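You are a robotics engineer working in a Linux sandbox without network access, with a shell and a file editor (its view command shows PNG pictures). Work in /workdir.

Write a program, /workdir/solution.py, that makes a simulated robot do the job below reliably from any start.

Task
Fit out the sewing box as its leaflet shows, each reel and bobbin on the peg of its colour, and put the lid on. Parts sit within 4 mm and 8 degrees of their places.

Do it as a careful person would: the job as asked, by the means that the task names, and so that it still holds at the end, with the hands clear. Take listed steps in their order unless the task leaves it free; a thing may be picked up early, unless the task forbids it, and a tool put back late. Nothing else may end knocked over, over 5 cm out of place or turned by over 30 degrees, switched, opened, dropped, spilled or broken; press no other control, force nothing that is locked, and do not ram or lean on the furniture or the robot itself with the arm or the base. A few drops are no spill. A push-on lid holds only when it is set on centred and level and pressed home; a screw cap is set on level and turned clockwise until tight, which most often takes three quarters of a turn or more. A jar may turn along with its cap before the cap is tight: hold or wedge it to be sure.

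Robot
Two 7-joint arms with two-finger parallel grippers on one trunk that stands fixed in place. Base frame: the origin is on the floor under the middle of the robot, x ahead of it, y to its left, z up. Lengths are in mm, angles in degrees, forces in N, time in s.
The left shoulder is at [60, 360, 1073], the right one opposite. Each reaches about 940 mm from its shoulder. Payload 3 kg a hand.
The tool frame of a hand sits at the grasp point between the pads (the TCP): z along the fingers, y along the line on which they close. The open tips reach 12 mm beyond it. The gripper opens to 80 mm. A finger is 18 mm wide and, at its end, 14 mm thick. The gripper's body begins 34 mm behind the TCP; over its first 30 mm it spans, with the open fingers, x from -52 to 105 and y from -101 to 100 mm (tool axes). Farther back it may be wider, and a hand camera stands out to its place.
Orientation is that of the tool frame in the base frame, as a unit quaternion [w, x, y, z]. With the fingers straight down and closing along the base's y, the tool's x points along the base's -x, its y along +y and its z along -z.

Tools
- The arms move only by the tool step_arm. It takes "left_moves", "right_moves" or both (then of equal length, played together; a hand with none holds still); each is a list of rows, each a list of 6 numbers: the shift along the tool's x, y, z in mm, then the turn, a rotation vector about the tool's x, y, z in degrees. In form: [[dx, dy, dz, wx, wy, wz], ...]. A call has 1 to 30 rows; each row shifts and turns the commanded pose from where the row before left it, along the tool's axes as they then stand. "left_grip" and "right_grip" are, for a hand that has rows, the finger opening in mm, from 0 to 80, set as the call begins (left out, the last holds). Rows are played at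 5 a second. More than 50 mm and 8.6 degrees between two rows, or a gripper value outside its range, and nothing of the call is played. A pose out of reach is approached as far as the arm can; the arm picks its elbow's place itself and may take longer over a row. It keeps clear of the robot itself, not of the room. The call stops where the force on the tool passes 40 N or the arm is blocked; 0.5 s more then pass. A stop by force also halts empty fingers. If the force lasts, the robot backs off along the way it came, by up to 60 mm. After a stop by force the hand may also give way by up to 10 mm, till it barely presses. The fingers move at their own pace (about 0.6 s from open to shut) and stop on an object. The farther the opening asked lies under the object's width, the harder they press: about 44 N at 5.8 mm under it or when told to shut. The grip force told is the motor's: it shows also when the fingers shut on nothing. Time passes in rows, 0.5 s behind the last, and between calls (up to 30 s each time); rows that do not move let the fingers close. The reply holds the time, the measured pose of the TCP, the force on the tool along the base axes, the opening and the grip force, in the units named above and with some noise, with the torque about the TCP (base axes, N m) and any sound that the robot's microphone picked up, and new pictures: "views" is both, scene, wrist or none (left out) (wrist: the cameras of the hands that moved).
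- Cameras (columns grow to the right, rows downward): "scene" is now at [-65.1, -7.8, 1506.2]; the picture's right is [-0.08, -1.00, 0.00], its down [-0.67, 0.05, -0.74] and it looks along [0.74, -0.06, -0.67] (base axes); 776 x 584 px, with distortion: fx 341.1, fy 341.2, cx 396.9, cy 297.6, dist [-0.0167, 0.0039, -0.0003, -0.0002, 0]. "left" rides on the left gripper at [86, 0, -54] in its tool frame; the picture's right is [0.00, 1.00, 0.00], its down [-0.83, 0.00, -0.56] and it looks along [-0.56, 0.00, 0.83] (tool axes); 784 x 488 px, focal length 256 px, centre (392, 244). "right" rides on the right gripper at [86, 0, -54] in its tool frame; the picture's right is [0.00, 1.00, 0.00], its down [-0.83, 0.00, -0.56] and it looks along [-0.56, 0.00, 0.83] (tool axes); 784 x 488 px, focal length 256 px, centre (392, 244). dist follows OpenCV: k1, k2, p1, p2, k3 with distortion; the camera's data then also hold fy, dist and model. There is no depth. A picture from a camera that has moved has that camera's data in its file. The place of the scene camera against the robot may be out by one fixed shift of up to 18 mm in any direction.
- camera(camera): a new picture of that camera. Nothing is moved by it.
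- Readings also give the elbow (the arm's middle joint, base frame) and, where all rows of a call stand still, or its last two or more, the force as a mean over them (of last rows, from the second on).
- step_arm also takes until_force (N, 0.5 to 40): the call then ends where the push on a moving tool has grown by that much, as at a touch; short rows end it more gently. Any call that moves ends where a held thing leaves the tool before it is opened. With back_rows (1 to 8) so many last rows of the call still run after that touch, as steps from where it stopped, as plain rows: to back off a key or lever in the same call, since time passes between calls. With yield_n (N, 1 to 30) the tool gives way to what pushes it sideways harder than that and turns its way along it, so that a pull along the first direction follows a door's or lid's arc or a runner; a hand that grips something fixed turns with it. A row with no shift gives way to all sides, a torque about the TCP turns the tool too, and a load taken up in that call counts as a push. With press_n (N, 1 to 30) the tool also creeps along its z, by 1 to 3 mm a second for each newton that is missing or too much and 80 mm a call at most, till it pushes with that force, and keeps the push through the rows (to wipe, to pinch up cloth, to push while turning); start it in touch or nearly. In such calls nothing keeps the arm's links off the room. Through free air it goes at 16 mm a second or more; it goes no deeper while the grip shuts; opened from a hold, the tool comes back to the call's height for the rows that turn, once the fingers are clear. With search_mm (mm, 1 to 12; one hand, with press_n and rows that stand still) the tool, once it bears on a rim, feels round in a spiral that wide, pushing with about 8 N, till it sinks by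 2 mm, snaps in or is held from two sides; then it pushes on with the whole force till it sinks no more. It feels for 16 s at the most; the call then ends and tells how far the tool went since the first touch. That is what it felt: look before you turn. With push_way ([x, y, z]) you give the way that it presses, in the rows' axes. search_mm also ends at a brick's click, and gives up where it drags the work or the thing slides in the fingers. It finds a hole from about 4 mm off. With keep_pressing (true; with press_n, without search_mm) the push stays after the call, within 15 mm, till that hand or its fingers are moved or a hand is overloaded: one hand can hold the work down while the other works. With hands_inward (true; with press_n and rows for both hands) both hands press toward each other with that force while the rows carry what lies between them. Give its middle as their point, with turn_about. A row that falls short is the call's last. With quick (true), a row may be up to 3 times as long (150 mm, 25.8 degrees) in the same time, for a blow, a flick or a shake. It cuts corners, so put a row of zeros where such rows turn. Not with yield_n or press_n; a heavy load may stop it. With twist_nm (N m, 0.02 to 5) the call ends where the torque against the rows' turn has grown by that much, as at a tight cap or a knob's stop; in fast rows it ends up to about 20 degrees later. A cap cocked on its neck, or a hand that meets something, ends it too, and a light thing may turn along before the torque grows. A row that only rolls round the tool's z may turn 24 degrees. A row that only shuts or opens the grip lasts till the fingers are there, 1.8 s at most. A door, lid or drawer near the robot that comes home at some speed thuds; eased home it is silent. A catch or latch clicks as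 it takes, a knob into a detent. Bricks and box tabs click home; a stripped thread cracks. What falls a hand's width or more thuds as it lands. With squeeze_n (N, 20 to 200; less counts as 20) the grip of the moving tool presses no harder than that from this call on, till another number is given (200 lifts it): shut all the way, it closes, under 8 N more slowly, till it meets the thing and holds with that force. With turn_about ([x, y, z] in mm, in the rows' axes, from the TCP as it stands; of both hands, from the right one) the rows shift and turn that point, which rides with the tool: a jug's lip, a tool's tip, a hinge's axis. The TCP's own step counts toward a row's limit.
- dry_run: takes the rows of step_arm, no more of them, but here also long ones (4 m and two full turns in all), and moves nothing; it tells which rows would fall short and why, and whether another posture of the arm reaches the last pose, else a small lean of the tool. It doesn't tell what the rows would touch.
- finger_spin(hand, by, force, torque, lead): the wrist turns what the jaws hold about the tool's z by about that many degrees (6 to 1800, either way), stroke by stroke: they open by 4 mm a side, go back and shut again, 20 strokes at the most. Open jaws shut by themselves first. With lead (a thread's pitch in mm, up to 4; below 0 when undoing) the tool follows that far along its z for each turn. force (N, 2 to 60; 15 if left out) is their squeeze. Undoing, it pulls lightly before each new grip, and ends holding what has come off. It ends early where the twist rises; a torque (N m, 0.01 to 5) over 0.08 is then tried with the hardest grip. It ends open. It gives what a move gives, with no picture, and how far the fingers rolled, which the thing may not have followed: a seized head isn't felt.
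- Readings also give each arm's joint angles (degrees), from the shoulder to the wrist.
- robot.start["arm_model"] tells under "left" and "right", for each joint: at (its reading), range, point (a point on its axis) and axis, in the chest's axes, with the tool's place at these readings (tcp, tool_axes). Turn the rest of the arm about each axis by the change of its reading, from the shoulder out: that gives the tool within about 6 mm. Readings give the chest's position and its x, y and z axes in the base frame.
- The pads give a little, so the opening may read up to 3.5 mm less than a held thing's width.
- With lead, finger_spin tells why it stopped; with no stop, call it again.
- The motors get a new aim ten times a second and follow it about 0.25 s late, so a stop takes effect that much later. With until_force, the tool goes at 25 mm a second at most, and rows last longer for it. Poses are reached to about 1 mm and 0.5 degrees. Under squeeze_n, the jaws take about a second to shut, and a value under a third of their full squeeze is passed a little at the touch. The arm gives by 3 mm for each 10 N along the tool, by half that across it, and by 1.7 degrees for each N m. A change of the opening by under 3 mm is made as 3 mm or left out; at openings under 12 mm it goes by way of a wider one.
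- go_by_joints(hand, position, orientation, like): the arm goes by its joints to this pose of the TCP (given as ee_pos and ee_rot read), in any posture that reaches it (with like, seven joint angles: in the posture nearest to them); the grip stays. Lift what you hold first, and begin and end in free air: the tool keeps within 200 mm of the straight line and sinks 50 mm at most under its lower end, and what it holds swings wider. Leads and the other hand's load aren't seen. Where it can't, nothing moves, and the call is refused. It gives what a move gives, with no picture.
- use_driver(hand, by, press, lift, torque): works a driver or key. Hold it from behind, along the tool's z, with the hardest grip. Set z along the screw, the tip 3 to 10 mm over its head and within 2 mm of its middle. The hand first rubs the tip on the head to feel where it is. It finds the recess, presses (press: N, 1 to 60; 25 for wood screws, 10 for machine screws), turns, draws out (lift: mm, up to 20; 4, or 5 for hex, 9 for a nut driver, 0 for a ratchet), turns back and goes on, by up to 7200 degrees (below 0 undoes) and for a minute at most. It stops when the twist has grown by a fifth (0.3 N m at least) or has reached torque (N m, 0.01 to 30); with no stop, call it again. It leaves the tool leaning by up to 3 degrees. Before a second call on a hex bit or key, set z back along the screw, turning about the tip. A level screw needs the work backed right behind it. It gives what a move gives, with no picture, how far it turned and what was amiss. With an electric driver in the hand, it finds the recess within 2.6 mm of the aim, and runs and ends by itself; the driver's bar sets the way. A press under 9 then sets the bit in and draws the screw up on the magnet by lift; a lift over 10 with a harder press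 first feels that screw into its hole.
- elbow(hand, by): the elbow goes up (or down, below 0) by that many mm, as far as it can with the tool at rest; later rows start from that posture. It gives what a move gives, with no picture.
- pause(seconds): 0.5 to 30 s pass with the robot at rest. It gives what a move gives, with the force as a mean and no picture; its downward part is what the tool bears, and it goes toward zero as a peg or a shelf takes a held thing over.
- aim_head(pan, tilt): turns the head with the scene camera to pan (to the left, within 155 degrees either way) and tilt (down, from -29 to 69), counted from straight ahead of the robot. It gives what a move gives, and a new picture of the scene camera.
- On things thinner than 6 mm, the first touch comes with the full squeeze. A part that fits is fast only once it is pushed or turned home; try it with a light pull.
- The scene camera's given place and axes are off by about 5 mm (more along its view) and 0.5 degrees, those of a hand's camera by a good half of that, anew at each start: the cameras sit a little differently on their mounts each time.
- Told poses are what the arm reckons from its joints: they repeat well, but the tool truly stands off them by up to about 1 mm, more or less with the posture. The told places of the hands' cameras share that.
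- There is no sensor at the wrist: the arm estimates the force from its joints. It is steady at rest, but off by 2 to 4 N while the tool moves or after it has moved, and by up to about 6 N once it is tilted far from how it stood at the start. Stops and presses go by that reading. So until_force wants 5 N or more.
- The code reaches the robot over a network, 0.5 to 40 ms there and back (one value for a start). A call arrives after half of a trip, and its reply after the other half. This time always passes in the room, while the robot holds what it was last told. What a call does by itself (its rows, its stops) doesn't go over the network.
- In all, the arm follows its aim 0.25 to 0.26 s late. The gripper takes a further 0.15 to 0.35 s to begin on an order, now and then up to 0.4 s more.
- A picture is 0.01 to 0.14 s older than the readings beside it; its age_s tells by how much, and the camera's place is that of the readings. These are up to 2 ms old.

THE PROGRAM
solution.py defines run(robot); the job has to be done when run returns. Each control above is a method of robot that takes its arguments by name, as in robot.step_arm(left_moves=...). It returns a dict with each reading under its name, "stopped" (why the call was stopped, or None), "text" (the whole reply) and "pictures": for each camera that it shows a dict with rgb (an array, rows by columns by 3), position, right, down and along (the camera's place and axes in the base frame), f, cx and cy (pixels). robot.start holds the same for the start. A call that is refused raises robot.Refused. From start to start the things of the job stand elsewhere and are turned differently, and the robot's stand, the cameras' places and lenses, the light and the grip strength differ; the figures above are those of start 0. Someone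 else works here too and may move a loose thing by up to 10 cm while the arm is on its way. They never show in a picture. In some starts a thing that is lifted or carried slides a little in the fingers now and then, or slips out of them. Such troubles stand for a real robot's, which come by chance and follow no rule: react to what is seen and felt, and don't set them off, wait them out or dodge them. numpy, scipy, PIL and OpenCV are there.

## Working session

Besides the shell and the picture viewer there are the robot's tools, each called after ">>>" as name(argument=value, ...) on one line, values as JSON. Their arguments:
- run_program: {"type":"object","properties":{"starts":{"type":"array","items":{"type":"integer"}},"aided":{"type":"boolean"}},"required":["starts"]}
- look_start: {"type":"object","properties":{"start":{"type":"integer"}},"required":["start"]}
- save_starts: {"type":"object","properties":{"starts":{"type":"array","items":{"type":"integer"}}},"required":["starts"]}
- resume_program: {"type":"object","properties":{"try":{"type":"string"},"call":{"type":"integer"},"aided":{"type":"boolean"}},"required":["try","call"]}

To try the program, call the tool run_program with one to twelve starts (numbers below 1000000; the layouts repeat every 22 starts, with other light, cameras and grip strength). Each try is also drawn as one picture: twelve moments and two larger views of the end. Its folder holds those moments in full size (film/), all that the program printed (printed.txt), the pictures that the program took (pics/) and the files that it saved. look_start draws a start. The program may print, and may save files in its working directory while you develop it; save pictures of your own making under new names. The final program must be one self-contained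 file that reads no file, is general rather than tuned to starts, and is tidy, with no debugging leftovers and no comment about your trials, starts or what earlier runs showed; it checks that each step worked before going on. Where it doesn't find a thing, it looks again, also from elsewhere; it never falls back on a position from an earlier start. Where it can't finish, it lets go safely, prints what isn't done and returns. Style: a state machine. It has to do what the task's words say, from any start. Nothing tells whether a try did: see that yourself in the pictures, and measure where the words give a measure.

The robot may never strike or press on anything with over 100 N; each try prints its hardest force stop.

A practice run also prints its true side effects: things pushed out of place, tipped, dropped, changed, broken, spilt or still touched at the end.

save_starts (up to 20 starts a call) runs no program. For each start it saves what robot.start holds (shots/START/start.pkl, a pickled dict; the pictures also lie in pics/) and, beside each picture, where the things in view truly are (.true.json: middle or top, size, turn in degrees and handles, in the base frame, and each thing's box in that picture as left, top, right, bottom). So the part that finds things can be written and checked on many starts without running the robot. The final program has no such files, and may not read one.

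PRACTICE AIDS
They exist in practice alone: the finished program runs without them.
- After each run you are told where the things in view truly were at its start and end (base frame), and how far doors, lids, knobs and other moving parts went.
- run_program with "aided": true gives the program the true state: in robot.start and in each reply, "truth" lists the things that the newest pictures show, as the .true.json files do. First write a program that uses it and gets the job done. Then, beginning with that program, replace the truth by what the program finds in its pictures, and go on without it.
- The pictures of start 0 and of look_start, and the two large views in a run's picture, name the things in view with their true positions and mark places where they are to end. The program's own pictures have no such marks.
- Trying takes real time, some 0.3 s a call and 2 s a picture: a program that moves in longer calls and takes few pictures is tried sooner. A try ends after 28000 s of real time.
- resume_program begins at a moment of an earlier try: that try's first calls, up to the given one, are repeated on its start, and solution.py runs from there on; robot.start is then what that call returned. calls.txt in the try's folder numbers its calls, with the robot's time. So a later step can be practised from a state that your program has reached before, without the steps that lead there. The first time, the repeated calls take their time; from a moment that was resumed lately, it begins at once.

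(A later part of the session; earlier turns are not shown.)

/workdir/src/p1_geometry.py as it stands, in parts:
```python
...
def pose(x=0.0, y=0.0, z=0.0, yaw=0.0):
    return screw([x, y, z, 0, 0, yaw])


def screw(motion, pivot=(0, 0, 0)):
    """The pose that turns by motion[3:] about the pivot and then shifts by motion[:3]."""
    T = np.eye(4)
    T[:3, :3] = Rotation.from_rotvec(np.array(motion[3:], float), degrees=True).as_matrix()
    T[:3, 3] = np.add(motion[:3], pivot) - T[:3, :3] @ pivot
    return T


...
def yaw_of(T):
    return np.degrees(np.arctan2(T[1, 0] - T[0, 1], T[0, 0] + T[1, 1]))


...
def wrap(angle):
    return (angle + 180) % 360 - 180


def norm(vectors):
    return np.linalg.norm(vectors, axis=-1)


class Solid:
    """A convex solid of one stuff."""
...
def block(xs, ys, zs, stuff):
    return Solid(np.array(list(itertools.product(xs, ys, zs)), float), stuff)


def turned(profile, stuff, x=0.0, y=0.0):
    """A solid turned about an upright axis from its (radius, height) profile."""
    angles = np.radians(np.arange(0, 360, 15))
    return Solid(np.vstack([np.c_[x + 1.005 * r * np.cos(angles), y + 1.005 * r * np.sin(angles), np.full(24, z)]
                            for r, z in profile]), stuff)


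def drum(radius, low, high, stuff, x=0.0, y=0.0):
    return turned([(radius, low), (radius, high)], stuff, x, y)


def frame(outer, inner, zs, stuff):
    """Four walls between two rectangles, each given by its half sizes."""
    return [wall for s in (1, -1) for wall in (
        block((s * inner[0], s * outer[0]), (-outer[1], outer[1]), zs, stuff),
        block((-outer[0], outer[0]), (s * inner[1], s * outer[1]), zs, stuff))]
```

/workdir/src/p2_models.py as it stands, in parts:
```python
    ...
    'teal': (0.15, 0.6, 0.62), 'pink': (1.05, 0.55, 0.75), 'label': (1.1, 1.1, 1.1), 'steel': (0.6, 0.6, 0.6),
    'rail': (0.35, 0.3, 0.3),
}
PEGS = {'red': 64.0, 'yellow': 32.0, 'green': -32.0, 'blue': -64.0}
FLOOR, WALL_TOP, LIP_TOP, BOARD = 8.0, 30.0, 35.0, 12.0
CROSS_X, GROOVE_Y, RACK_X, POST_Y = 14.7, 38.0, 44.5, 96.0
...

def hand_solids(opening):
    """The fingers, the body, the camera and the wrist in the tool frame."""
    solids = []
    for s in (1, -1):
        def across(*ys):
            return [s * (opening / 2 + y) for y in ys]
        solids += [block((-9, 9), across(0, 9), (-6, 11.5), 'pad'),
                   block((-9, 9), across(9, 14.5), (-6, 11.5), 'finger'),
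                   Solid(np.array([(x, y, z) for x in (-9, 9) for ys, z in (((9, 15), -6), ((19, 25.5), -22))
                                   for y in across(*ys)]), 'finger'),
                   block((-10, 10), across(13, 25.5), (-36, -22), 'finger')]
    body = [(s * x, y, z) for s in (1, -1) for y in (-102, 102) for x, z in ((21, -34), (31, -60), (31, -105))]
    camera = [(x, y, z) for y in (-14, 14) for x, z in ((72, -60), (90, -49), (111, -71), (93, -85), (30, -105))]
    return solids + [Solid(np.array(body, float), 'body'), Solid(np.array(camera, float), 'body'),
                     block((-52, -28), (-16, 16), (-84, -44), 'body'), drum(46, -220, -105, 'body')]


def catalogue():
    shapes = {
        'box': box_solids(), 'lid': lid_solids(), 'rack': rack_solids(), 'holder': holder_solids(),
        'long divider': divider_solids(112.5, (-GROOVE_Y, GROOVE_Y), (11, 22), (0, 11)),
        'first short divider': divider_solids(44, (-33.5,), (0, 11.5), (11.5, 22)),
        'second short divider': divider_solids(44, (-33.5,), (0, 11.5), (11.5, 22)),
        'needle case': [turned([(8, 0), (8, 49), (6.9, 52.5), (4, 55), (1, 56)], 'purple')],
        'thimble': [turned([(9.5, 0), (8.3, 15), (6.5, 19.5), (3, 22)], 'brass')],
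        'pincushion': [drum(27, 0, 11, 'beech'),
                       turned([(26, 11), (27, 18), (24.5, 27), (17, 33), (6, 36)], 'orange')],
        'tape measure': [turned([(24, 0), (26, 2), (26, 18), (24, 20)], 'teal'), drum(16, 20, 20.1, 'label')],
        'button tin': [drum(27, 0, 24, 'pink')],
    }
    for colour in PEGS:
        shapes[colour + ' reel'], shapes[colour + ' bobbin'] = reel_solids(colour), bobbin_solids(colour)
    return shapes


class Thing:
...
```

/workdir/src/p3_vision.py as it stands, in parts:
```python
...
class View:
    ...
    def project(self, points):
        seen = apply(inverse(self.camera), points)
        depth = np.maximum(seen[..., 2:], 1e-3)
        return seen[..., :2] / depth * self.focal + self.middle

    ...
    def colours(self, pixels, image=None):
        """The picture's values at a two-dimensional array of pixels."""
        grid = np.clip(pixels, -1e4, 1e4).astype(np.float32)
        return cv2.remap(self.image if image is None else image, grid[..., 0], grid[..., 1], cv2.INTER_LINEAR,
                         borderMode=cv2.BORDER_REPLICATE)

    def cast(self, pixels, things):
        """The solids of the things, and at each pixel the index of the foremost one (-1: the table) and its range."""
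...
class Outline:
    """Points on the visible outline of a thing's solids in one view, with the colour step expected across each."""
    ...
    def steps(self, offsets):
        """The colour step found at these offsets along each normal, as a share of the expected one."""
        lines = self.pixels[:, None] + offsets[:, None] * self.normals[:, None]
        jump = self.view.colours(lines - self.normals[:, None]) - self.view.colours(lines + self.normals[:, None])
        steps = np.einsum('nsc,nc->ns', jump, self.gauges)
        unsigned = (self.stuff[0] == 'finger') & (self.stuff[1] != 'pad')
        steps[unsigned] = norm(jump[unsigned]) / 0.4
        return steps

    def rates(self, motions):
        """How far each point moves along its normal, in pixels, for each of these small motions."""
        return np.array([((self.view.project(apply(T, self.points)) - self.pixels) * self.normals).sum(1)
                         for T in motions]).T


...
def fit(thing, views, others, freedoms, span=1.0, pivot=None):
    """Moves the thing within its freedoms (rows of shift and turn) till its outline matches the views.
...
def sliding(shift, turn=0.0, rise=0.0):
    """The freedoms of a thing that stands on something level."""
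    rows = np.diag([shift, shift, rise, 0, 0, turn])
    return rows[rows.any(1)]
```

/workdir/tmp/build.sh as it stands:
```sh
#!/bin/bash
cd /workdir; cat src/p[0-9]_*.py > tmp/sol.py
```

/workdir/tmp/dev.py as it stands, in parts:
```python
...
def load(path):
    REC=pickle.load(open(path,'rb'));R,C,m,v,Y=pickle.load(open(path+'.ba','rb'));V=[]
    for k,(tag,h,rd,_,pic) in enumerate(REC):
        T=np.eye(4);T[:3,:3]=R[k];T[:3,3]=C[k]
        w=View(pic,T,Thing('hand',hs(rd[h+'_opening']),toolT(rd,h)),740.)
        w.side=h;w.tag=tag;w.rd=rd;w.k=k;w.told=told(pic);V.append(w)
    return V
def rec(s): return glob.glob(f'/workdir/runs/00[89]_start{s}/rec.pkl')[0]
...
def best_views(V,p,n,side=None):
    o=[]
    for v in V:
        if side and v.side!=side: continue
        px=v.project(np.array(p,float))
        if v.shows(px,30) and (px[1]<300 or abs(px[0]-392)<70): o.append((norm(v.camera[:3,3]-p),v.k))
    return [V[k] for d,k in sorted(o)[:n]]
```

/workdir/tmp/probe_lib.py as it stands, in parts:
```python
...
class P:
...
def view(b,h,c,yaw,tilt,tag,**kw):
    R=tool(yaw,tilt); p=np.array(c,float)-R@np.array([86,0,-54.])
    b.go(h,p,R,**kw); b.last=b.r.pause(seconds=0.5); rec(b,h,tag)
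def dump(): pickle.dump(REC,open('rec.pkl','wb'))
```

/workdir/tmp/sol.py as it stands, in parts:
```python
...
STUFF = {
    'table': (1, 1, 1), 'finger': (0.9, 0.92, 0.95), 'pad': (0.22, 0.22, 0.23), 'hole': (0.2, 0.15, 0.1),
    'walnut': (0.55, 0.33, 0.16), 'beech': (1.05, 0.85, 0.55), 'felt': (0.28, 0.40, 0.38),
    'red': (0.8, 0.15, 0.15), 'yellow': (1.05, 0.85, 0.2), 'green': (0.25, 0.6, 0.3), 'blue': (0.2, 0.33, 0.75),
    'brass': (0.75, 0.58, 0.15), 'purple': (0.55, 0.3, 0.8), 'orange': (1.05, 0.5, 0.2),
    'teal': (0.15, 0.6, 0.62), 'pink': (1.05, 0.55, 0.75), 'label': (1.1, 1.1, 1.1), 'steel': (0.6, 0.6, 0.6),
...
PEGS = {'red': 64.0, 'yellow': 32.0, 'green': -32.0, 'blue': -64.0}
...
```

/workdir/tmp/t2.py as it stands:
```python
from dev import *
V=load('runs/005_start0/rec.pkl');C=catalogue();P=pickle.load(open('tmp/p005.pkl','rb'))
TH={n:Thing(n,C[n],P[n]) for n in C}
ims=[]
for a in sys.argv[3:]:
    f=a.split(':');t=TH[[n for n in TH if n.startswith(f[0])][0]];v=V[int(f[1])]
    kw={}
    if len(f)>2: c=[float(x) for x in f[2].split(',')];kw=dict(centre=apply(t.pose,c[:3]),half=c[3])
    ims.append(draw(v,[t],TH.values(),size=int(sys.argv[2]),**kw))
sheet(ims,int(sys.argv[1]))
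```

View /workdir/tmp/a.png

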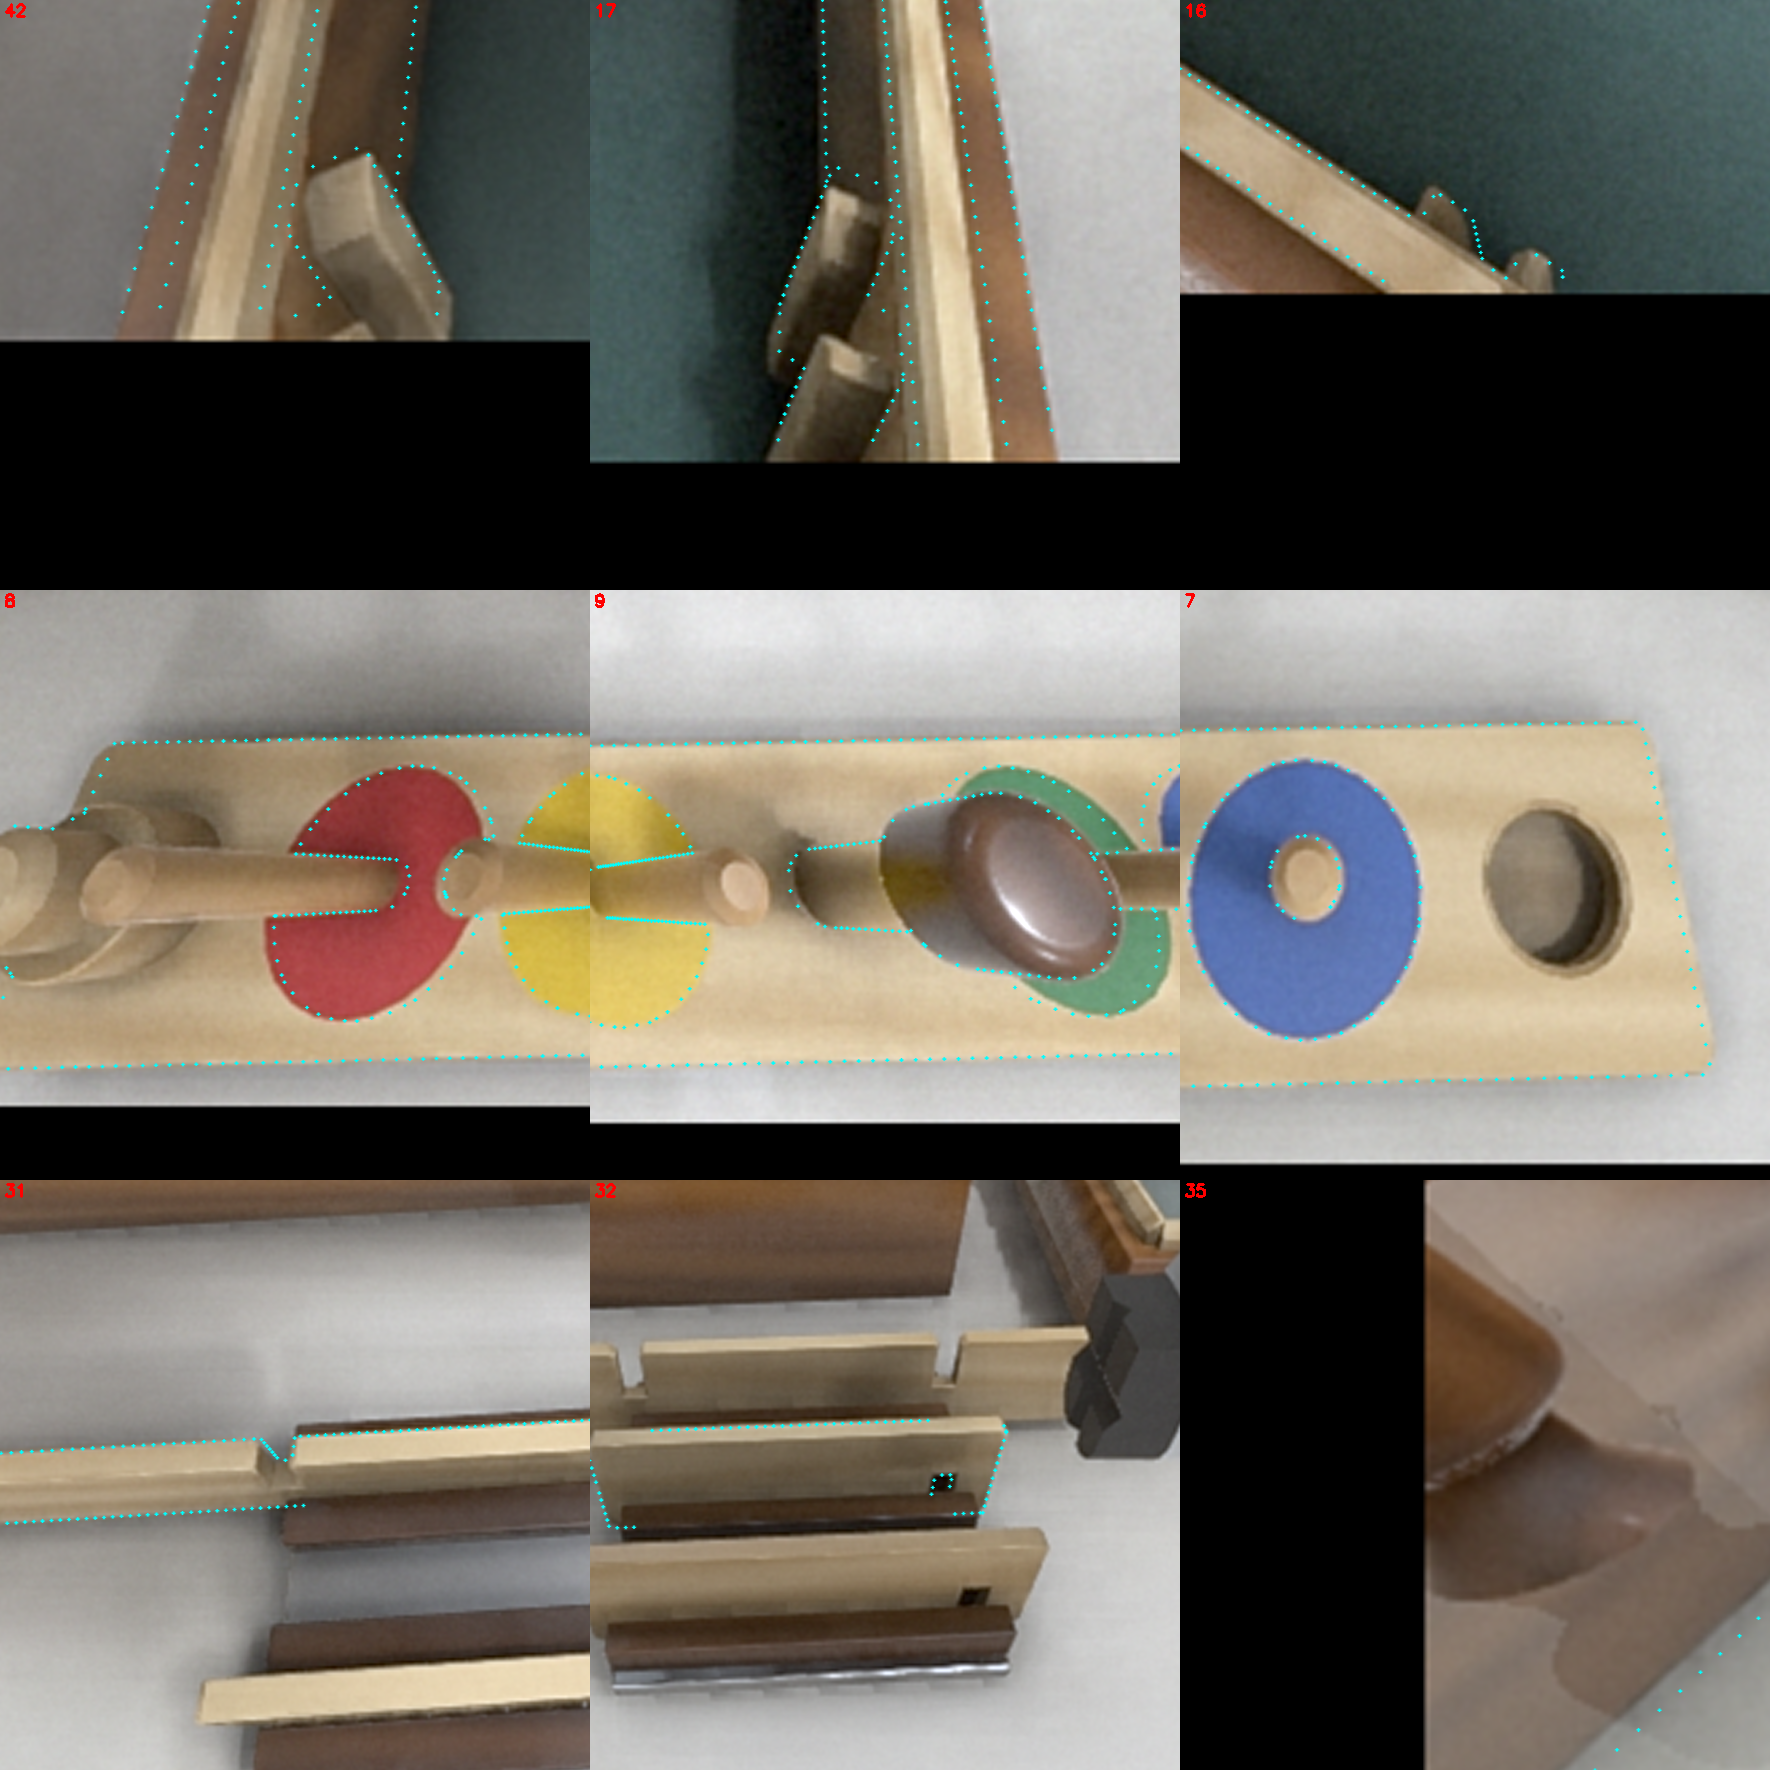

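```bash
cd /workdir; cat > tmp/geom.py <<'E'
from dev import *
from scipy.spatial import cKDTree
from types import SimpleNamespace as NS
def offs(o,w=2.5):
    off=np.arange(-10,11)*.5;st=o.steps(off);r=np.arange(len(st))
    pk=np.clip((np.maximum(st,0)*np.exp(-.5*(off/w)**2)).argmax(1),2,18)
    for _ in range(2): pk=np.clip(pk+np.array([st[r,pk+k] for k in(-1,0,1)]).argmax(0)-1,2,18)
    lo,mid,hi=(st[r,pk+k] for k in(-2,0,2))
    return off[pk]+np.clip(.5*(hi-lo)/np.maximum(2*mid-lo-hi,1e-3),-.5,.5),np.tanh(2*np.maximum(mid,0))**2
def refine(build,p,cases,free,iters=6,fixed=(),maxd=1e9):
    # cases: list of (thing, views, others, buildargs)
    keys=[k for k in p if k not in fixed];p=dict(p);p0=dict(p);free=np.array(free,float);nf=len(free)
    for it in range(iters):
        n=len(keys)+nf*len(cases);H=np.zeros((n,n));g=np.zeros(n);E=[];cache={}
        def sol_(k,args):
            if (k,args) not in cache:
                q=dict(p)
                if k: q[k]+=.15
                cache[k,args]=build(NS(**q),*args)
            return cache[k,args]
        for ci,(t,vs,oth,args) in enumerate(cases):
            t.solids=sol_(None,args)
            for v in vs:
                o=Outline(v,t,oth)
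                if len(o)<5: continue
                f,w=offs(o,2.5 if it<3 else 1.5);J=np.zeros((len(o),n))
                for ki,k in enumerate(keys):
                    o2=Outline(v,Thing(t.name,sol_(k,args),t.pose),oth)
                    if len(o2)<5: continue
                    d,j=cKDTree(np.c_[o2.points,o2.normals*8]).query(np.c_[o.points,o.normals*8])
                    r=((o2.pixels[j]-o.pixels)*(o.normals+o2.normals[j])/2).sum(1)/.15
                    bad=(d>4)|(np.abs(r)>1.6*256/norm(o.points-v.camera[:3,3])*2);r[bad]=0;J[:,ki]=r
                J[:,len(keys)+nf*ci:len(keys)+nf*(ci+1)]=o.rates([screw(.01*x,t.place) for x in free])/.01
                w=w/(1+(f/(1.5 if it<3 else .8))**2)**2;H+=J.T@(J*w[:,None]);g+=J.T@(w*f);E.append(np.c_[f,w])
        pr=np.r_[np.full(len(keys),1.),np.full(n-len(keys),.01)]
        g[:len(keys)]-=[p[k]-p0[k] for k in keys]
        C=np.linalg.inv(H+np.diag(pr));d=C@g
        for ki,k in enumerate(keys): p[k]+=d[ki]
        for ci,(t,*_) in enumerate(cases): t.pose=screw(d[len(keys)+nf*ci:len(keys)+nf*(ci+1)]@free,t.place)@t.pose
    E=np.vstack(E)
    print(cases[0][0].name,'rms',round(np.sqrt((E[:,0]**2*E[:,1]).sum()/E[:,1].sum()),2),'w',E[:,1].mean().round(2),' '.join(f'{k}={p[k]:.2f}'+(f'(±{np.sqrt(C[i,i]):.1f})' if C[i,i]>.04 else '') for i,k in enumerate(keys)),'|',cases[0][0].place)
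    return p
def b_box(p):
    ribs=[block((p.cx+k*p.g,p.cx+k*p.go),(s*p.ry,s*p.iy),(p.fl,p.rt),'beech') for s in(1,-1) for k in(1,-1)]
    ribs+=[block((-p.ix,-p.rx),(s*p.gy+k*p.g,s*p.gy+k*p.go),(p.fl,p.rt),'beech') for s in(1,-1) for k in(1,-1)]
    lip=[]
    for s in(1,-1):
        sec=[(p.li,p.wt),(p.lo,p.wt),(p.lo2,p.lt),(p.li2,p.lt)]
        lip+=[Solid(np.array([(s*(p.ix+d),k*(p.iy+d),z) for d,z in sec for k in(1,-1)]),'beech'),Solid(np.array([(k*(p.ix+d),s*(p.iy+d),z) for d,z in sec for k in(1,-1)]),'beech')]
    return frame((p.ox,p.oy),(p.ix,p.iy),(0,p.wt),'walnut')+lip+[block((-p.ix,p.ix),(-p.iy,p.iy),(0,p.fl),'felt')]+ribs
P_box=dict(cx=14.7,g=2.8,go=6.8,ry=110,rx=60,gy=38,fl=8,rt=28,ix=64,iy=114,ox=72,oy=122,wt=30,lt=35,li=0,lo=3.5,lo2=3,li2=.3)
def b_rack(p):
    s=[block((-p.hx,p.hx),(-p.hy,p.hy),(0,p.b),'beech'),drum(p.r1,p.b,p.z1,'beech',y=p.py),drum(p.r2,p.z1,p.z2,'beech',y=p.py),
       drum(p.ks,p.b,p.k0,'walnut'),turned([(p.kr,p.k0),(p.kr,p.k1-2.5),(p.kr-2,p.k1)],'walnut'),drum(p.sr,p.b,p.b+.1,'socket',y=-p.sy)]
    for c,y in zip(PEGS,(p.y2,p.y1,-p.y1,-p.y2)): s+=[drum(p.dr,p.b,p.b+.2,c,y=y),turned([(p.pr,p.b),(p.pr,p.pt-3),(p.pr-1.2,p.pt)],'beech',y=y)]
    return s
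P_rack=dict(hx=19,hy=112,b=12,r1=9.5,z1=27,r2=6.2,z2=42,py=96,ks=4.7,k0=43,kr=7.7,k1=61,y1=32,y2=64,dr=15,pr=3,pt=66,sr=8.8,sy=96)
STUFF['socket']=(.6,.47,.3)
def b_reel(p,c): return [turned([(p.r-.7,0),(p.r,1),(p.r-.3,p.t)],'beech'),drum(p.tr,p.t,p.h-p.t,c),turned([(p.r-.3,p.h-p.t),(p.r,p.h-1),(p.r-.7,p.h)],'beech'),drum(p.lr,p.h,p.h+.05,c),drum(p.cr,p.h,p.h+.1,'beech')]
P_reel=dict(r=12.25,t=2.5,tr=11.3,h=36,lr=10.5,cr=5)
def b_bob(p,c): return [drum(p.r,0,p.t,c),drum(p.tr,p.t,p.h-p.t,c),drum(p.r,p.h-p.t,p.h,c),drum(p.hr,p.h,p.h+.1,'hole')]
P_bob=dict(r=10,t=1.2,tr=9,h=12,hr=3.5)
def b_needle(p): return [turned([(p.r,0),(p.r,p.h-p.d),(p.r*.866,p.h-p.d/2),(p.r*.5,p.h-.134*p.d),(.5,p.h)],'purple'),drum(p.r+.1,p.b0,p.b1,'beech')]
P_needle=dict(r=8,h=56,d=7,b0=34,b1=37)
def b_thim(p): return [turned([(p.r0,0),(p.r1,15),(p.r2,19.5),(3,p.h)],'brass')]
P_thim=dict(r0=9.5,r1=8.5,r2=7,h=23)
def b_pin(p): return [drum(p.r,0,p.t,'beech'),turned([(p.r0,p.t),(p.r1,18),(p.r2,27),(p.r3,33),(6,p.h)],'orange'),drum(p.br,p.h,p.h+.8,'label')]
P_pin=dict(r=27,t=9,r0=25,r1=26,r2=24,r3=17,h=35.5,br=4.5)
def b_tape(p): return [turned([(p.r-2,0),(p.r,2),(p.r,p.h-2),(p.r-2,p.h)],'teal'),drum(p.lr,p.h,p.h+.1,'label')]
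P_tape=dict(r=26,h=20,lr=16)
def b_tin(p): return [drum(p.r0,0,p.t,'pink'),turned([(p.r,p.t),(p.r,p.h-1.5),(p.r-1.5,p.h)],'pink'),drum(p.l1,p.h,p.h+.05,'label'),drum(p.l0,p.h,p.h+.1,'pink')]
P_tin=dict(r0=27,r=27.5,t=16,h=24,l1=23,l0=22)
def b_lid(p): return frame((p.ox,p.oy),(p.ox-p.t,p.oy-p.t),(0,p.h),'walnut')+[turned([(p.s0,p.h),(p.s1,p.k0)],'walnut'),turned([(p.kr,p.k0),(p.kr,p.k1-2.5),(p.kr-2,p.k1)],'walnut')]
P_lid=dict(ox=72,oy=122,t=4,h=55,s0=8,s1=6,k0=65,kr=10,k1=78)
def b_long(p): 
    e=[-p.hl,-p.n-p.g,-p.n+p.g,p.n-p.g,p.n+p.g,p.hl]
    return [block((-p.t,p.t),(-p.hl,p.hl),(0,p.d),'beech')]+[block((-p.t,p.t),e[i:i+2],(p.d,p.h),'beech') for i in(0,2,4)]
P_long=dict(hl=112.5,n=38,g=2.8,t=2.5,d=11,h=22)
def b_short(p):
    e=[-p.hl,-p.n-p.g,-p.n+p.g,p.hl]
    return [block((-p.t,p.t),(-p.hl,p.hl),(p.d,p.h),'beech')]+[block((-p.t,p.t),e[i:i+2],(0,p.d),'beech') for i in(0,2)]
P_short=dict(hl=44,n=33.5,g=2.8,t=2.5,d=11.5,h=22)
def b_holder(p): return [block((x+s*p.a,x+s*p.b),(-p.hl,p.hl),(p.z0,p.h),'rail') for x in(0,-34,-68) for s in(1,-1)]
P_holder=dict(a=3,b=9,hl=35.5,h=12,z0=4)
E
cat > tmp/t.py <<'E'
from geom import *
V=load('runs/005_start0/rec.pkl');C=catalogue();P=pickle.load(open('tmp/p005.pkl','rb'))
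TH={n:Thing(n,C[n],P[n]) for n in C}
TH['red bobbin'].pose=pose(597,-233,740);TH['green bobbin'].pose=pose(621,-187,740);TH['pincushion'].pose=pose(899,-288,740)
TH['holder'].pose=TH['long divider'].pose@pose(z=-4)
def case(n,k=14,*a): t=TH[n];return (t,best_views(V,t.place+[0,0,15],k),list(TH.values()),a)
F2=sliding(1);F3=sliding(1,1);F4=sliding(1,1,1)
refine(b_box,P_box,[case('box',20)],F4)
refine(b_rack,P_rack,[case('rack')],F4)
refine(b_reel,P_reel,[case(c+' reel',8,c) for c in PEGS],F2)
refine(b_bob,P_bob,[case(c+' bobbin',8,c) for c in PEGS],F2)
refine(b_needle,P_needle,[case('needle case')],F2)
refine(b_thim,P_thim,[case('thimble')],F2)
refine(b_pin,P_pin,[case('pincushion')],F2)
refine(b_tape,P_tape,[case('tape measure')],F2)
refine(b_tin,P_tin,[case('button tin')],F2)
refine(b_lid,P_lid,[case('lid')],F3)
refine(b_long,P_long,[case('long divider')],F4)
refine(b_short,P_short,[case('first short divider'),case('second short divider')],F4)
refine(b_holder,P_holder,[case('holder')],F3)
pickle.dump({n:(t.pose,t.solids) for n,t in TH.items()},open('tmp/q005.pkl','wb'))
E
time python tmp/t.py; sed -i "s#P=pickle.load(open('tmp/p005.pkl','rb'))#P=pickle.load(open('tmp/q005.pkl','rb'))#; s#Thing(n,C\[n\],P\[n\])#Thing(n,P[n][1],P[n][0])#; s#from dev import#from geom import#" tmp/t2.py;  python tmp/t2.py 4 440 "box:42:15,114,25,70" "box:17:15,-114,25,70" "lid:38" "lid:39:0,0,66,30" "blue r:5" "blue b:6" needle:3 thimble:4 pinc:24  button:14 "rack:7:0,-85,20,80" "lid:16:0,0,66,40"
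```

```text
box rms 0.3 w 0.32 cx=13.62 g=3.12 go=6.37 ry=109.14 rx=59.70 gy=38.29(±0.2) fl=6.60 rt=26.56(±0.2) ix=64.13 iy=113.04 ox=72.12 oy=121.55 wt=28.25 lt=33.56 li=-0.13 lo=3.49 lo2=2.77 li2=-0.63 | [804.29  -8.92 742.67]
rack rms 0.35 w 0.27 hx=18.80 hy=111.76 b=12.51 r1=9.39 z1=26.19(±0.4) r2=5.94 z2=39.37(±0.4) py=95.85(±0.2) ks=4.62 k0=42.72(±0.2) kr=7.75 k1=59.08 y1=32.05 y2=64.04 dr=14.59 pr=2.99 pt=64.92 sr=8.44 sy=95.76 | [639.97 -36.12 742.06]
red reel rms 0.4 w 0.22 r=12.38 t=2.68 tr=11.71 h=37.09 lr=10.60 cr=5.17 | [ 834.4  -347.58  740.  ]
red bobbin rms 0.38 w 0.26 r=10.03 t=1.27(±0.2) tr=9.15 h=12.07 hr=3.34 | [ 596.91 -233.7   740.  ]
needle case rms 0.31 w 0.29 r=7.60 h=56.91(±0.2) d=5.75(±0.4) b0=34.20(±0.2) b1=37.05(±0.5) | [ 775.32 -357.25  740.  ]
thimble rms 0.32 w 0.33 r0=9.12 r1=8.47 r2=7.98(±0.2) h=23.84(±0.5) | [ 810.91 -286.65  740.  ]
pincushion rms 0.4 w 0.19 r=25.85(±0.2) t=10.46(±0.5) r0=25.77(±0.4) r1=25.92(±0.3) r2=24.77(±0.2) r3=20.84(±0.3) h=36.27(±0.3) br=4.93(±0.3) | [ 899.28 -288.6   740.  ]
tape measure rms 0.24 w 0.32 r=25.47 h=20.92 lr=16.19 | [ 762.07 -201.12  740.  ]
button tin rms 0.53 w 0.09 r0=25.23(±0.2) r=27.07 t=16.69(±0.5) h=28.01 l1=22.58 l0=20.69 | [ 871.94 -209.13  740.  ]
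lid rms 0.26 w 0.23 ox=72.27 oy=121.60 t=3.68 h=54.69 s0=10.08 s1=5.92(±0.8) k0=65.47(±0.5) kr=11.57 k1=78.53(±0.4) | [838.36 275.3  740.  ]
long divider rms 0.27 w 0.21 hl=112.20 n=38.36 g=3.28 t=2.49 d=10.48(±0.6) h=21.59(±0.3) | [700.77 201.03 745.29]
first short divider rms 0.29 w 0.23 hl=43.69 n=33.09(±0.6) g=3.13(±0.6) t=2.57 d=11.14(±0.6) h=21.78(±0.4) | [666.89 199.22 744.84]
holder rms 0.36 w 0.2 a=2.65(±0.3) b=10.75 hl=38.18 h=12.06 z0=3.53 | [700.71 201.42 740.  ]
real	1m0.484s
user	0m59.905s
sys	0m0.162s
```

View /workdir/tmp/a.png

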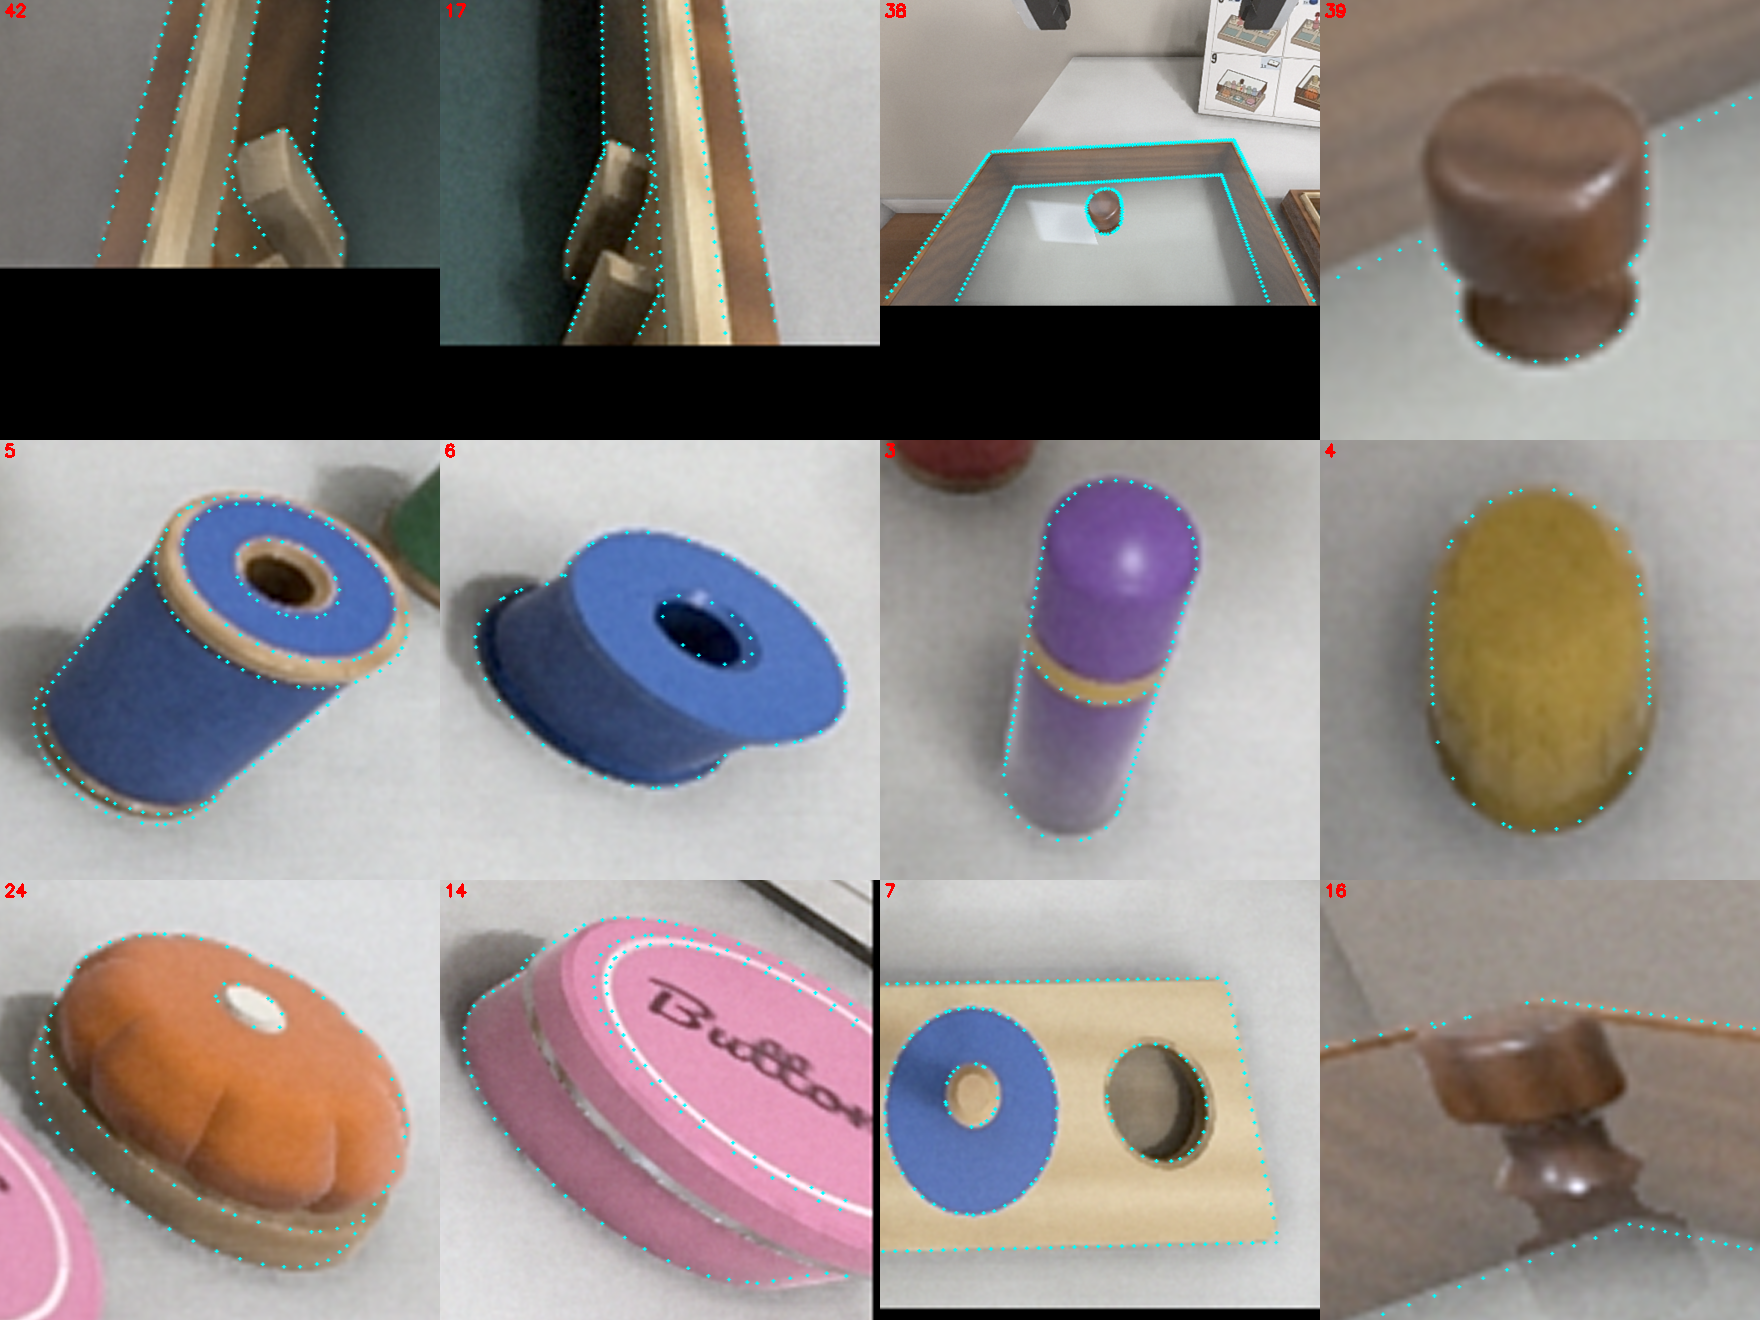

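```bash
cd /workdir; python - <<'E'
import re
s=open('src/p2_models.py').read()
a=s.index("FLOOR, WALL_TOP");b=s.index("def hand_solids")
s=s[:a]+'''FLOOR, WALL_TOP, LIP_TOP, BOARD = 8.0, 30.0, 35.0, 14.0
CROSS_X, GROOVE_Y, RACK_X, POST_Y = 13.6, 38.2, 44.0, 96.0


def box_solids():
    ribs = [block((CROSS_X + k * 3.1, CROSS_X + k * 6.4), (s * 109, s * 113), (FLOOR, 28), 'beech')
            for s in (1, -1) for k in (1, -1)]
    ribs += [block((-64, -60), (s * GROOVE_Y + k * 3.1, s * GROOVE_Y + k * 6.4), (FLOOR, 28), 'beech')
             for s in (1, -1) for k in (1, -1)]
    return (frame((72, 121.5), (64, 113.2), (0, WALL_TOP), 'walnut')
            + frame((67.3, 116.4), (63.7, 112.7), (WALL_TOP, LIP_TOP), 'beech')
            + [block((-64, 64), (-113.2, 113.2), (0, FLOOR), 'felt')] + ribs)


def lid_solids():
    return frame((72.2, 121.6), (68.5, 117.9), (0, 54), 'walnut') + [
        turned([(10, 54), (6, 64)], 'walnut'), turned([(11.5, 64.5), (11.5, 75), (9.5, 77.5)], 'walnut')]


def divider_solids(half, notches, notched, whole):
    ends = [-half, *[n + s * 3.1 for n in notches for s in (-1, 1)], half]
    return [block((-2.5, 2.5), (-half, half), whole, 'beech')] + [
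        block((-2.5, 2.5), ends[i:i + 2], notched, 'beech') for i in range(0, len(ends), 2)]


def holder_solids():
    return [block((x + s * 2.7, x + s * 10.7), (-38, 38), (2, 11), 'rail') for x in (0, -34, -68) for s in (1, -1)]


def rack_solids():
    solids = [block((-19, 19), (-112, 112), (0, BOARD), 'beech'), drum(8.5, BOARD, BOARD + 0.1, 'socket', y=-POST_Y),
              drum(9.4, BOARD, 27, 'beech', y=POST_Y), drum(6, 27, 41, 'beech', y=POST_Y),
              drum(4.6, BOARD, 44, 'walnut'), turned([(7.8, 44), (7.8, 57.5), (5.8, 60)], 'walnut')]
    for colour, y in PEGS.items():
        solids += [drum(14.6, BOARD, BOARD + 0.2, colour, y=y), turned([(3, BOARD), (3, 63), (1.8, 66)], 'beech', y=y)]
    return solids


def reel_solids(colour):
    return [turned([(11.5, 0), (12.2, 1), (11.9, 2.5)], 'beech'), drum(11.4, 2.5, 33.5, colour),
            turned([(11.9, 33.5), (12.2, 35), (11.5, 36)], 'beech'),
            drum(10.5, 36, 36.05, colour), drum(5, 36, 36.1, 'beech'), drum(3.6, 36, 36.15, 'hole')]


def bobbin_solids(colour):
    return [drum(10, 0, 1.3, colour), drum(9.1, 1.3, 10.7, colour), drum(10, 10.7, 12, colour),
            drum(3.4, 12, 12.1, 'hole')]


'''+s[b:]
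s=s.replace("'rail': (0.35, 0.3, 0.3),","'rail': (0.35, 0.3, 0.3), 'socket': (0.6, 0.47, 0.3),")
s=s.replace("[drum(27, 0, 24, 'pink')]","[drum(25.5, 0, 16, 'pink'), turned([(27, 16), (27, 25.5), (25.5, 27)], 'pink')]")
s=s.replace("""[drum(27, 0, 11, 'beech'),
                       turned([(26, 11), (27, 18), (24.5, 27), (17, 33), (6, 36)], 'orange')]""","""[drum(26.5, 0, 9.5, 'beech'),
                       turned([(25.5, 9.5), (26, 17), (24.8, 26), (20.5, 32), (6, 35.5)], 'orange')]""")
s=s.replace("(9.5, 0), (8.3, 15), (6.5, 19.5), (3, 22)","(9.3, 0), (8.5, 14), (7.6, 18.5), (3, 22)")
s=s.replace("(8, 0), (8, 49), (6.9, 52.5), (4, 55), (1, 56)","(7.8, 0), (7.8, 50), (6.7, 53), (3.9, 55.2), (1, 56)")
open('src/p2_models.py','w').write(s)
s=open('src/p3_vision.py').read()
s=s.replace('''        """The colour step found at these offsets along each normal, as a share of the expected one."""
        lines = self.pixels[:, None] + offsets[:, None] * self.normals[:, None]
        jump = self.view.colours(lines - self.normals[:, None]) - self.view.colours(lines + self.normals[:, None])
''','''        """The colour step found at these offsets along each normal, as a share of the expected one."""
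        lines = self.pixels[:, None] + offsets[:, None] * self.normals[:, None]
        inner, outer = (self.view.colours(lines + s * self.normals[:, None]) for s in (-1, 1))
        light = (inner + outer).mean((1, 2)) / [np.mean(STUFF[a]) + np.mean(STUFF[b]) for a, b in self.stuff.T]
        jump = (inner - outer) / np.clip(light, 0.6, 1.3)[:, None, None]
''')
open('src/p3_vision.py','w').write(s)
E
tmp/build.sh; cat > tmp/init22.py <<'E'
from geom import *
C=catalogue();OUT={}
for s in range(22):
    V=load(rec(s));T={}
    for v in V[:2]:
        for t in v.rd['truth']: T[t['name'],tuple(t['centre'])]=t
    TH={};sh=[]
    def vs(t,k=6): return best_views(V,t.place+[0,0,15],k)
    for t in T.values():
        x,y,z=t['centre'];n={'peg rack':'rack','brass thimble':'thimble','felt pincushion':'pincushion','round tape measure':'tape measure'}.get(t['name'],t['name'])
        if n=='short divider': n=('second' if sh else 'first')+' '+n;sh.append(1)
        if n in C: TH[n]=Thing(n,C[n],pose(x,y,744 if 'divider' in n else 740,t['yaw']+90))
        else:
            k=n.split()[1];p=np.array([x,y,z+(0 if k=='reel' else 0)]);cs=[]
            for v in best_views(V,p,5): cs.append(v.colours(v.project(p+np.array([[[7,0,5],[-7,0,5],[0,7,5],[0,-7,5.]]]))).reshape(-1,3))
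            c=np.median(np.vstack(cs),0);col=max(PEGS,key=lambda q:c@STUFF[q]/norm(np.array(STUFF[q])))
            if col+' '+k in TH: print('dup',s,col,k)
            TH[col+' '+k]=Thing(col+' '+k,C[col+' '+k],pose(x,y,740))
    TH['holder']=Thing('holder',C['holder'],TH['long divider'].pose@pose(z=-4))
    TH['box']=Thing('box',C['box'],pose(804,-105 if s==15 else -7,740))
    sup={n:round(fit(t,vs(t),TH.values(),sliding(4 if n=='box' else 1.5,1 if n in('box','rack','holder') or 'div' in n else 0)),2) for n,t in TH.items()}
    print(s,len(TH),TH['box'].place,round(yaw_of(TH['box'].pose),1),sup['box'],{n:float(x) for n,x in sup.items() if x<.45},flush=True)
    OUT[s]={n:t.pose for n,t in TH.items()}
pickle.dump(OUT,open('tmp/poses22.pkl','wb'))
E
time python tmp/init22.py
cat > tmp/col.py <<'E'
from dev import *
C=catalogue();PP=pickle.load(open('tmp/poses22.pkl','rb'));S={}
for s in range(22):
    V=load(rec(s));TH=[Thing(n,C[n],p) for n,p in PP[s].items()]
    for v in V[:8]+V[10:12]+V[14:16]:
        g=np.mgrid[:488:2,:784:2][::-1].reshape(2,-1).T;so,f,r=v.cast(g,TH+[v.hand])
        own=[t.name.split()[-1] for t in TH+[v.hand] for x in t.solids if x.stuff!='body']
        lab=[o+':'+x.stuff for o,x in zip(own,so)]+['table'];u={k:i for i,k in enumerate(set(lab))};L=np.array([u[k] for k in lab])[f].reshape(244,392).astype('u1')
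        ok=cv2.erode(L,np.ones((3,3)))==cv2.dilate(L,np.ones((3,3)))
        for k,i in u.items():
            if k=='table': continue
            c=v.image[::2,::2][ok&(L==i)]
            if len(c): S.setdefault(k,[]).append(c[np.random.randint(len(c),size=min(len(c),40))])
pickle.dump(S,open('tmp/cols.pkl','wb'))
for k in sorted(S):
    c=np.vstack(S[k]);m=c.mean(1);a=(2*c[:,0]-c[:,1]-c[:,2])/6**.5;b=(c[:,1]-c[:,2])/2**.5
    h=np.degrees(np.arctan2(b,a));h0=np.degrees(np.arctan2(b.mean(),a.mean()));h=h0+wrap(h-h0);q=(5,50,95)
    print(f'{k:18s}',np.median(c,0),'hue',np.percentile(h,q).round(),'sat',np.percentile(np.hypot(a,b)/(m+.02),q),'val',np.percentile(m,q))
E
time python tmp/col.py
```

```text
0 18 [804.79  -8.76 740.  ] 0.1 0.77 {}
1 18 [805.94 -10.18 740.  ] -0.3 0.6 {}
2 18 [803.85  -9.23 740.  ] -0.0 0.72 {}
3 18 [804.42  -9.56 740.  ] -0.1 0.78 {}
4 18 [804.42  -8.98 740.  ] 0.1 0.76 {}
5 18 [805.73  -9.66 740.  ] 0.1 0.76 {}
6 18 [805.3 -10.8 740. ] 0.0 0.77 {}
7 18 [805.29 -10.87 740.  ] 0.1 0.8 {}
8 18 [804.66  -8.9  740.  ] -0.1 0.81 {}
9 18 [803.99  -9.37 740.  ] 0.0 0.8 {}
10 18 [804.2  -10.23 740.  ] -0.0 0.83 {}
11 18 [804.87  -9.5  740.  ] 0.1 0.74 {}
12 18 [803.85  -9.46 740.  ] 0.1 0.83 {}
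13 18 [804.98 -10.27 740.  ] 0.0 0.77 {}
14 18 [805.84  -9.04 740.  ] -0.0 0.81 {}
15 18 [ 804.38 -110.21  740.  ] 0.0 0.84 {}
dup 16 green reel
16 17 [805.49  -9.36 740.  ] -0.0 0.78 {}
17 18 [805.28 -10.12 740.  ] 0.2 0.7 {}
18 18 [804.21  -9.25 740.  ] 0.0 0.78 {}
19 18 [803.83 -10.11 740.  ] 0.1 0.83 {}
dup 20 yellow reel
20 17 [804.15  -9.94 740.  ] -0.0 0.76 {}
21 18 [804.04  -9.07 740.  ] -0.0 0.82 {}
bobbin:blue        [0.27 0.41 0.73] hue [-138. -137. -133.] sat [0.43 0.65 0.74] val [0.17 0.47 0.67]
bobbin:green       [0.24 0.45 0.29] hue [122. 133. 142.] sat [0.23 0.44 0.53] val [0.13 0.32 0.7 ]
bobbin:hole        [0.19 0.16 0.14] hue [-135.   32.  134.] sat [0.02 0.27 1.13] val [0.06 0.16 0.43]
bobbin:red         [0.67 0.22 0.23] hue [-2. -0.  3.] sat [0.7  0.91 1.04] val [0.15 0.38 0.52]
bobbin:yellow      [1.01 0.86 0.26] hue [44. 48. 49.] sat [0.37 0.73 0.88] val [0.27 0.72 0.98]
box:beech          [0.72 0.61 0.46] hue [33. 37. 40.] sat [0.23 0.29 0.38] val [0.31 0.6  0.88]
box:felt           [0.34 0.41 0.41] hue [166. 179. 188.] sat [0.09 0.14 0.23] val [0.21 0.39 0.51]
box:walnut         [0.37 0.26 0.17] hue [19. 25. 31.] sat [0.18 0.49 0.78] val [0.12 0.27 0.53]
case:purple        [0.39 0.28 0.47] hue [-96. -91.  23.] sat [0.15 0.37 0.5 ] val [0.25 0.39 0.6 ]
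divider:beech      [0.73 0.62 0.48] hue [33. 37. 40.] sat [0.2  0.28 0.39] val [0.29 0.61 0.95]
hand:finger        [0.65 0.65 0.66] hue [-268. -118.   49.] sat [0.01 0.02 0.05] val [0.46 0.65 0.87]
hand:pad           [0.22 0.21 0.21] hue [-135.   24.  107.] sat [0.01 0.04 0.11] val [0.14 0.21 0.55]
holder:rail        [0.3  0.23 0.18] hue [-101.   21.   29.] sat [0.04 0.29 0.55] val [0.12 0.23 0.73]
measure:label      [0.92 0.92 0.9 ] hue [ 27.  54. 179.] sat [0.01 0.03 0.09] val [0.5  0.92 1.17]
measure:teal       [0.19 0.42 0.43] hue [-183. -177. -175.] sat [0.26 0.53 0.66] val [0.19 0.35 0.55]
pincushion:beech   [0.47 0.38 0.28] hue [26. 31. 34.] sat [0.28 0.34 0.41] val [0.28 0.38 0.51]
pincushion:orange  [0.75 0.4  0.19] hue [17. 20. 23.] sat [0.41 0.82 1.  ] val [0.23 0.45 0.71]
rack:beech         [0.75 0.64 0.48] hue [31. 36. 39.] sat [0.22 0.29 0.43] val [0.34 0.62 0.87]
rack:blue          [0.23 0.35 0.65] hue [-137. -135. -134.] sat [0.57 0.67 0.76] val [0.3  0.41 0.56]
rack:green         [0.25 0.48 0.31] hue [128. 133. 137.] sat [0.33 0.44 0.53] val [0.25 0.35 0.49]
rack:red           [0.72 0.24 0.25] hue [-2. -0.  1.] sat [0.69 0.89 1.04] val [0.27 0.4  0.52]
rack:socket        [0.3  0.24 0.17] hue [31. 35. 40.] sat [0.21 0.34 0.53] val [0.12 0.24 0.5 ]
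rack:walnut        [0.35 0.26 0.2 ] hue [12. 22. 34.] sat [0.16 0.36 0.53] val [0.17 0.27 0.51]
rack:yellow        [0.86 0.71 0.22] hue [46. 47. 49.] sat [0.62 0.76 0.85] val [0.43 0.59 0.73]
reel:beech         [0.79 0.61 0.43] hue [ 5. 32. 36.] sat [0.28 0.38 0.51] val [0.4  0.6  0.83]
reel:blue          [0.18 0.24 0.4 ] hue [-137. -135. -132.] sat [0.42 0.59 0.73] val [0.18 0.27 0.51]
reel:green         [0.22 0.39 0.27] hue [124. 132. 142.] sat [0.28 0.41 0.51] val [0.22 0.3  0.46]
reel:hole          [0.19 0.13 0.07] hue [23. 30. 36.] sat [0.16 0.54 1.01] val [0.06 0.13 0.27]
reel:red           [0.48 0.18 0.17] hue [-1.  0.  3.] sat [0.69 0.85 1.  ] val [0.2  0.28 0.46]
reel:yellow        [0.56 0.45 0.14] hue [43. 46. 49.] sat [0.63 0.76 0.85] val [0.26 0.38 0.73]
thimble:brass      [0.64 0.5  0.2 ] hue [40. 42. 44.] sat [0.6  0.69 0.77] val [0.31 0.44 0.57]
real	0m40.542s
user	0m46.362s
sys	0m0.481s

real	0m22.162s
user	0m27.885s
sys	0m0.214s
```

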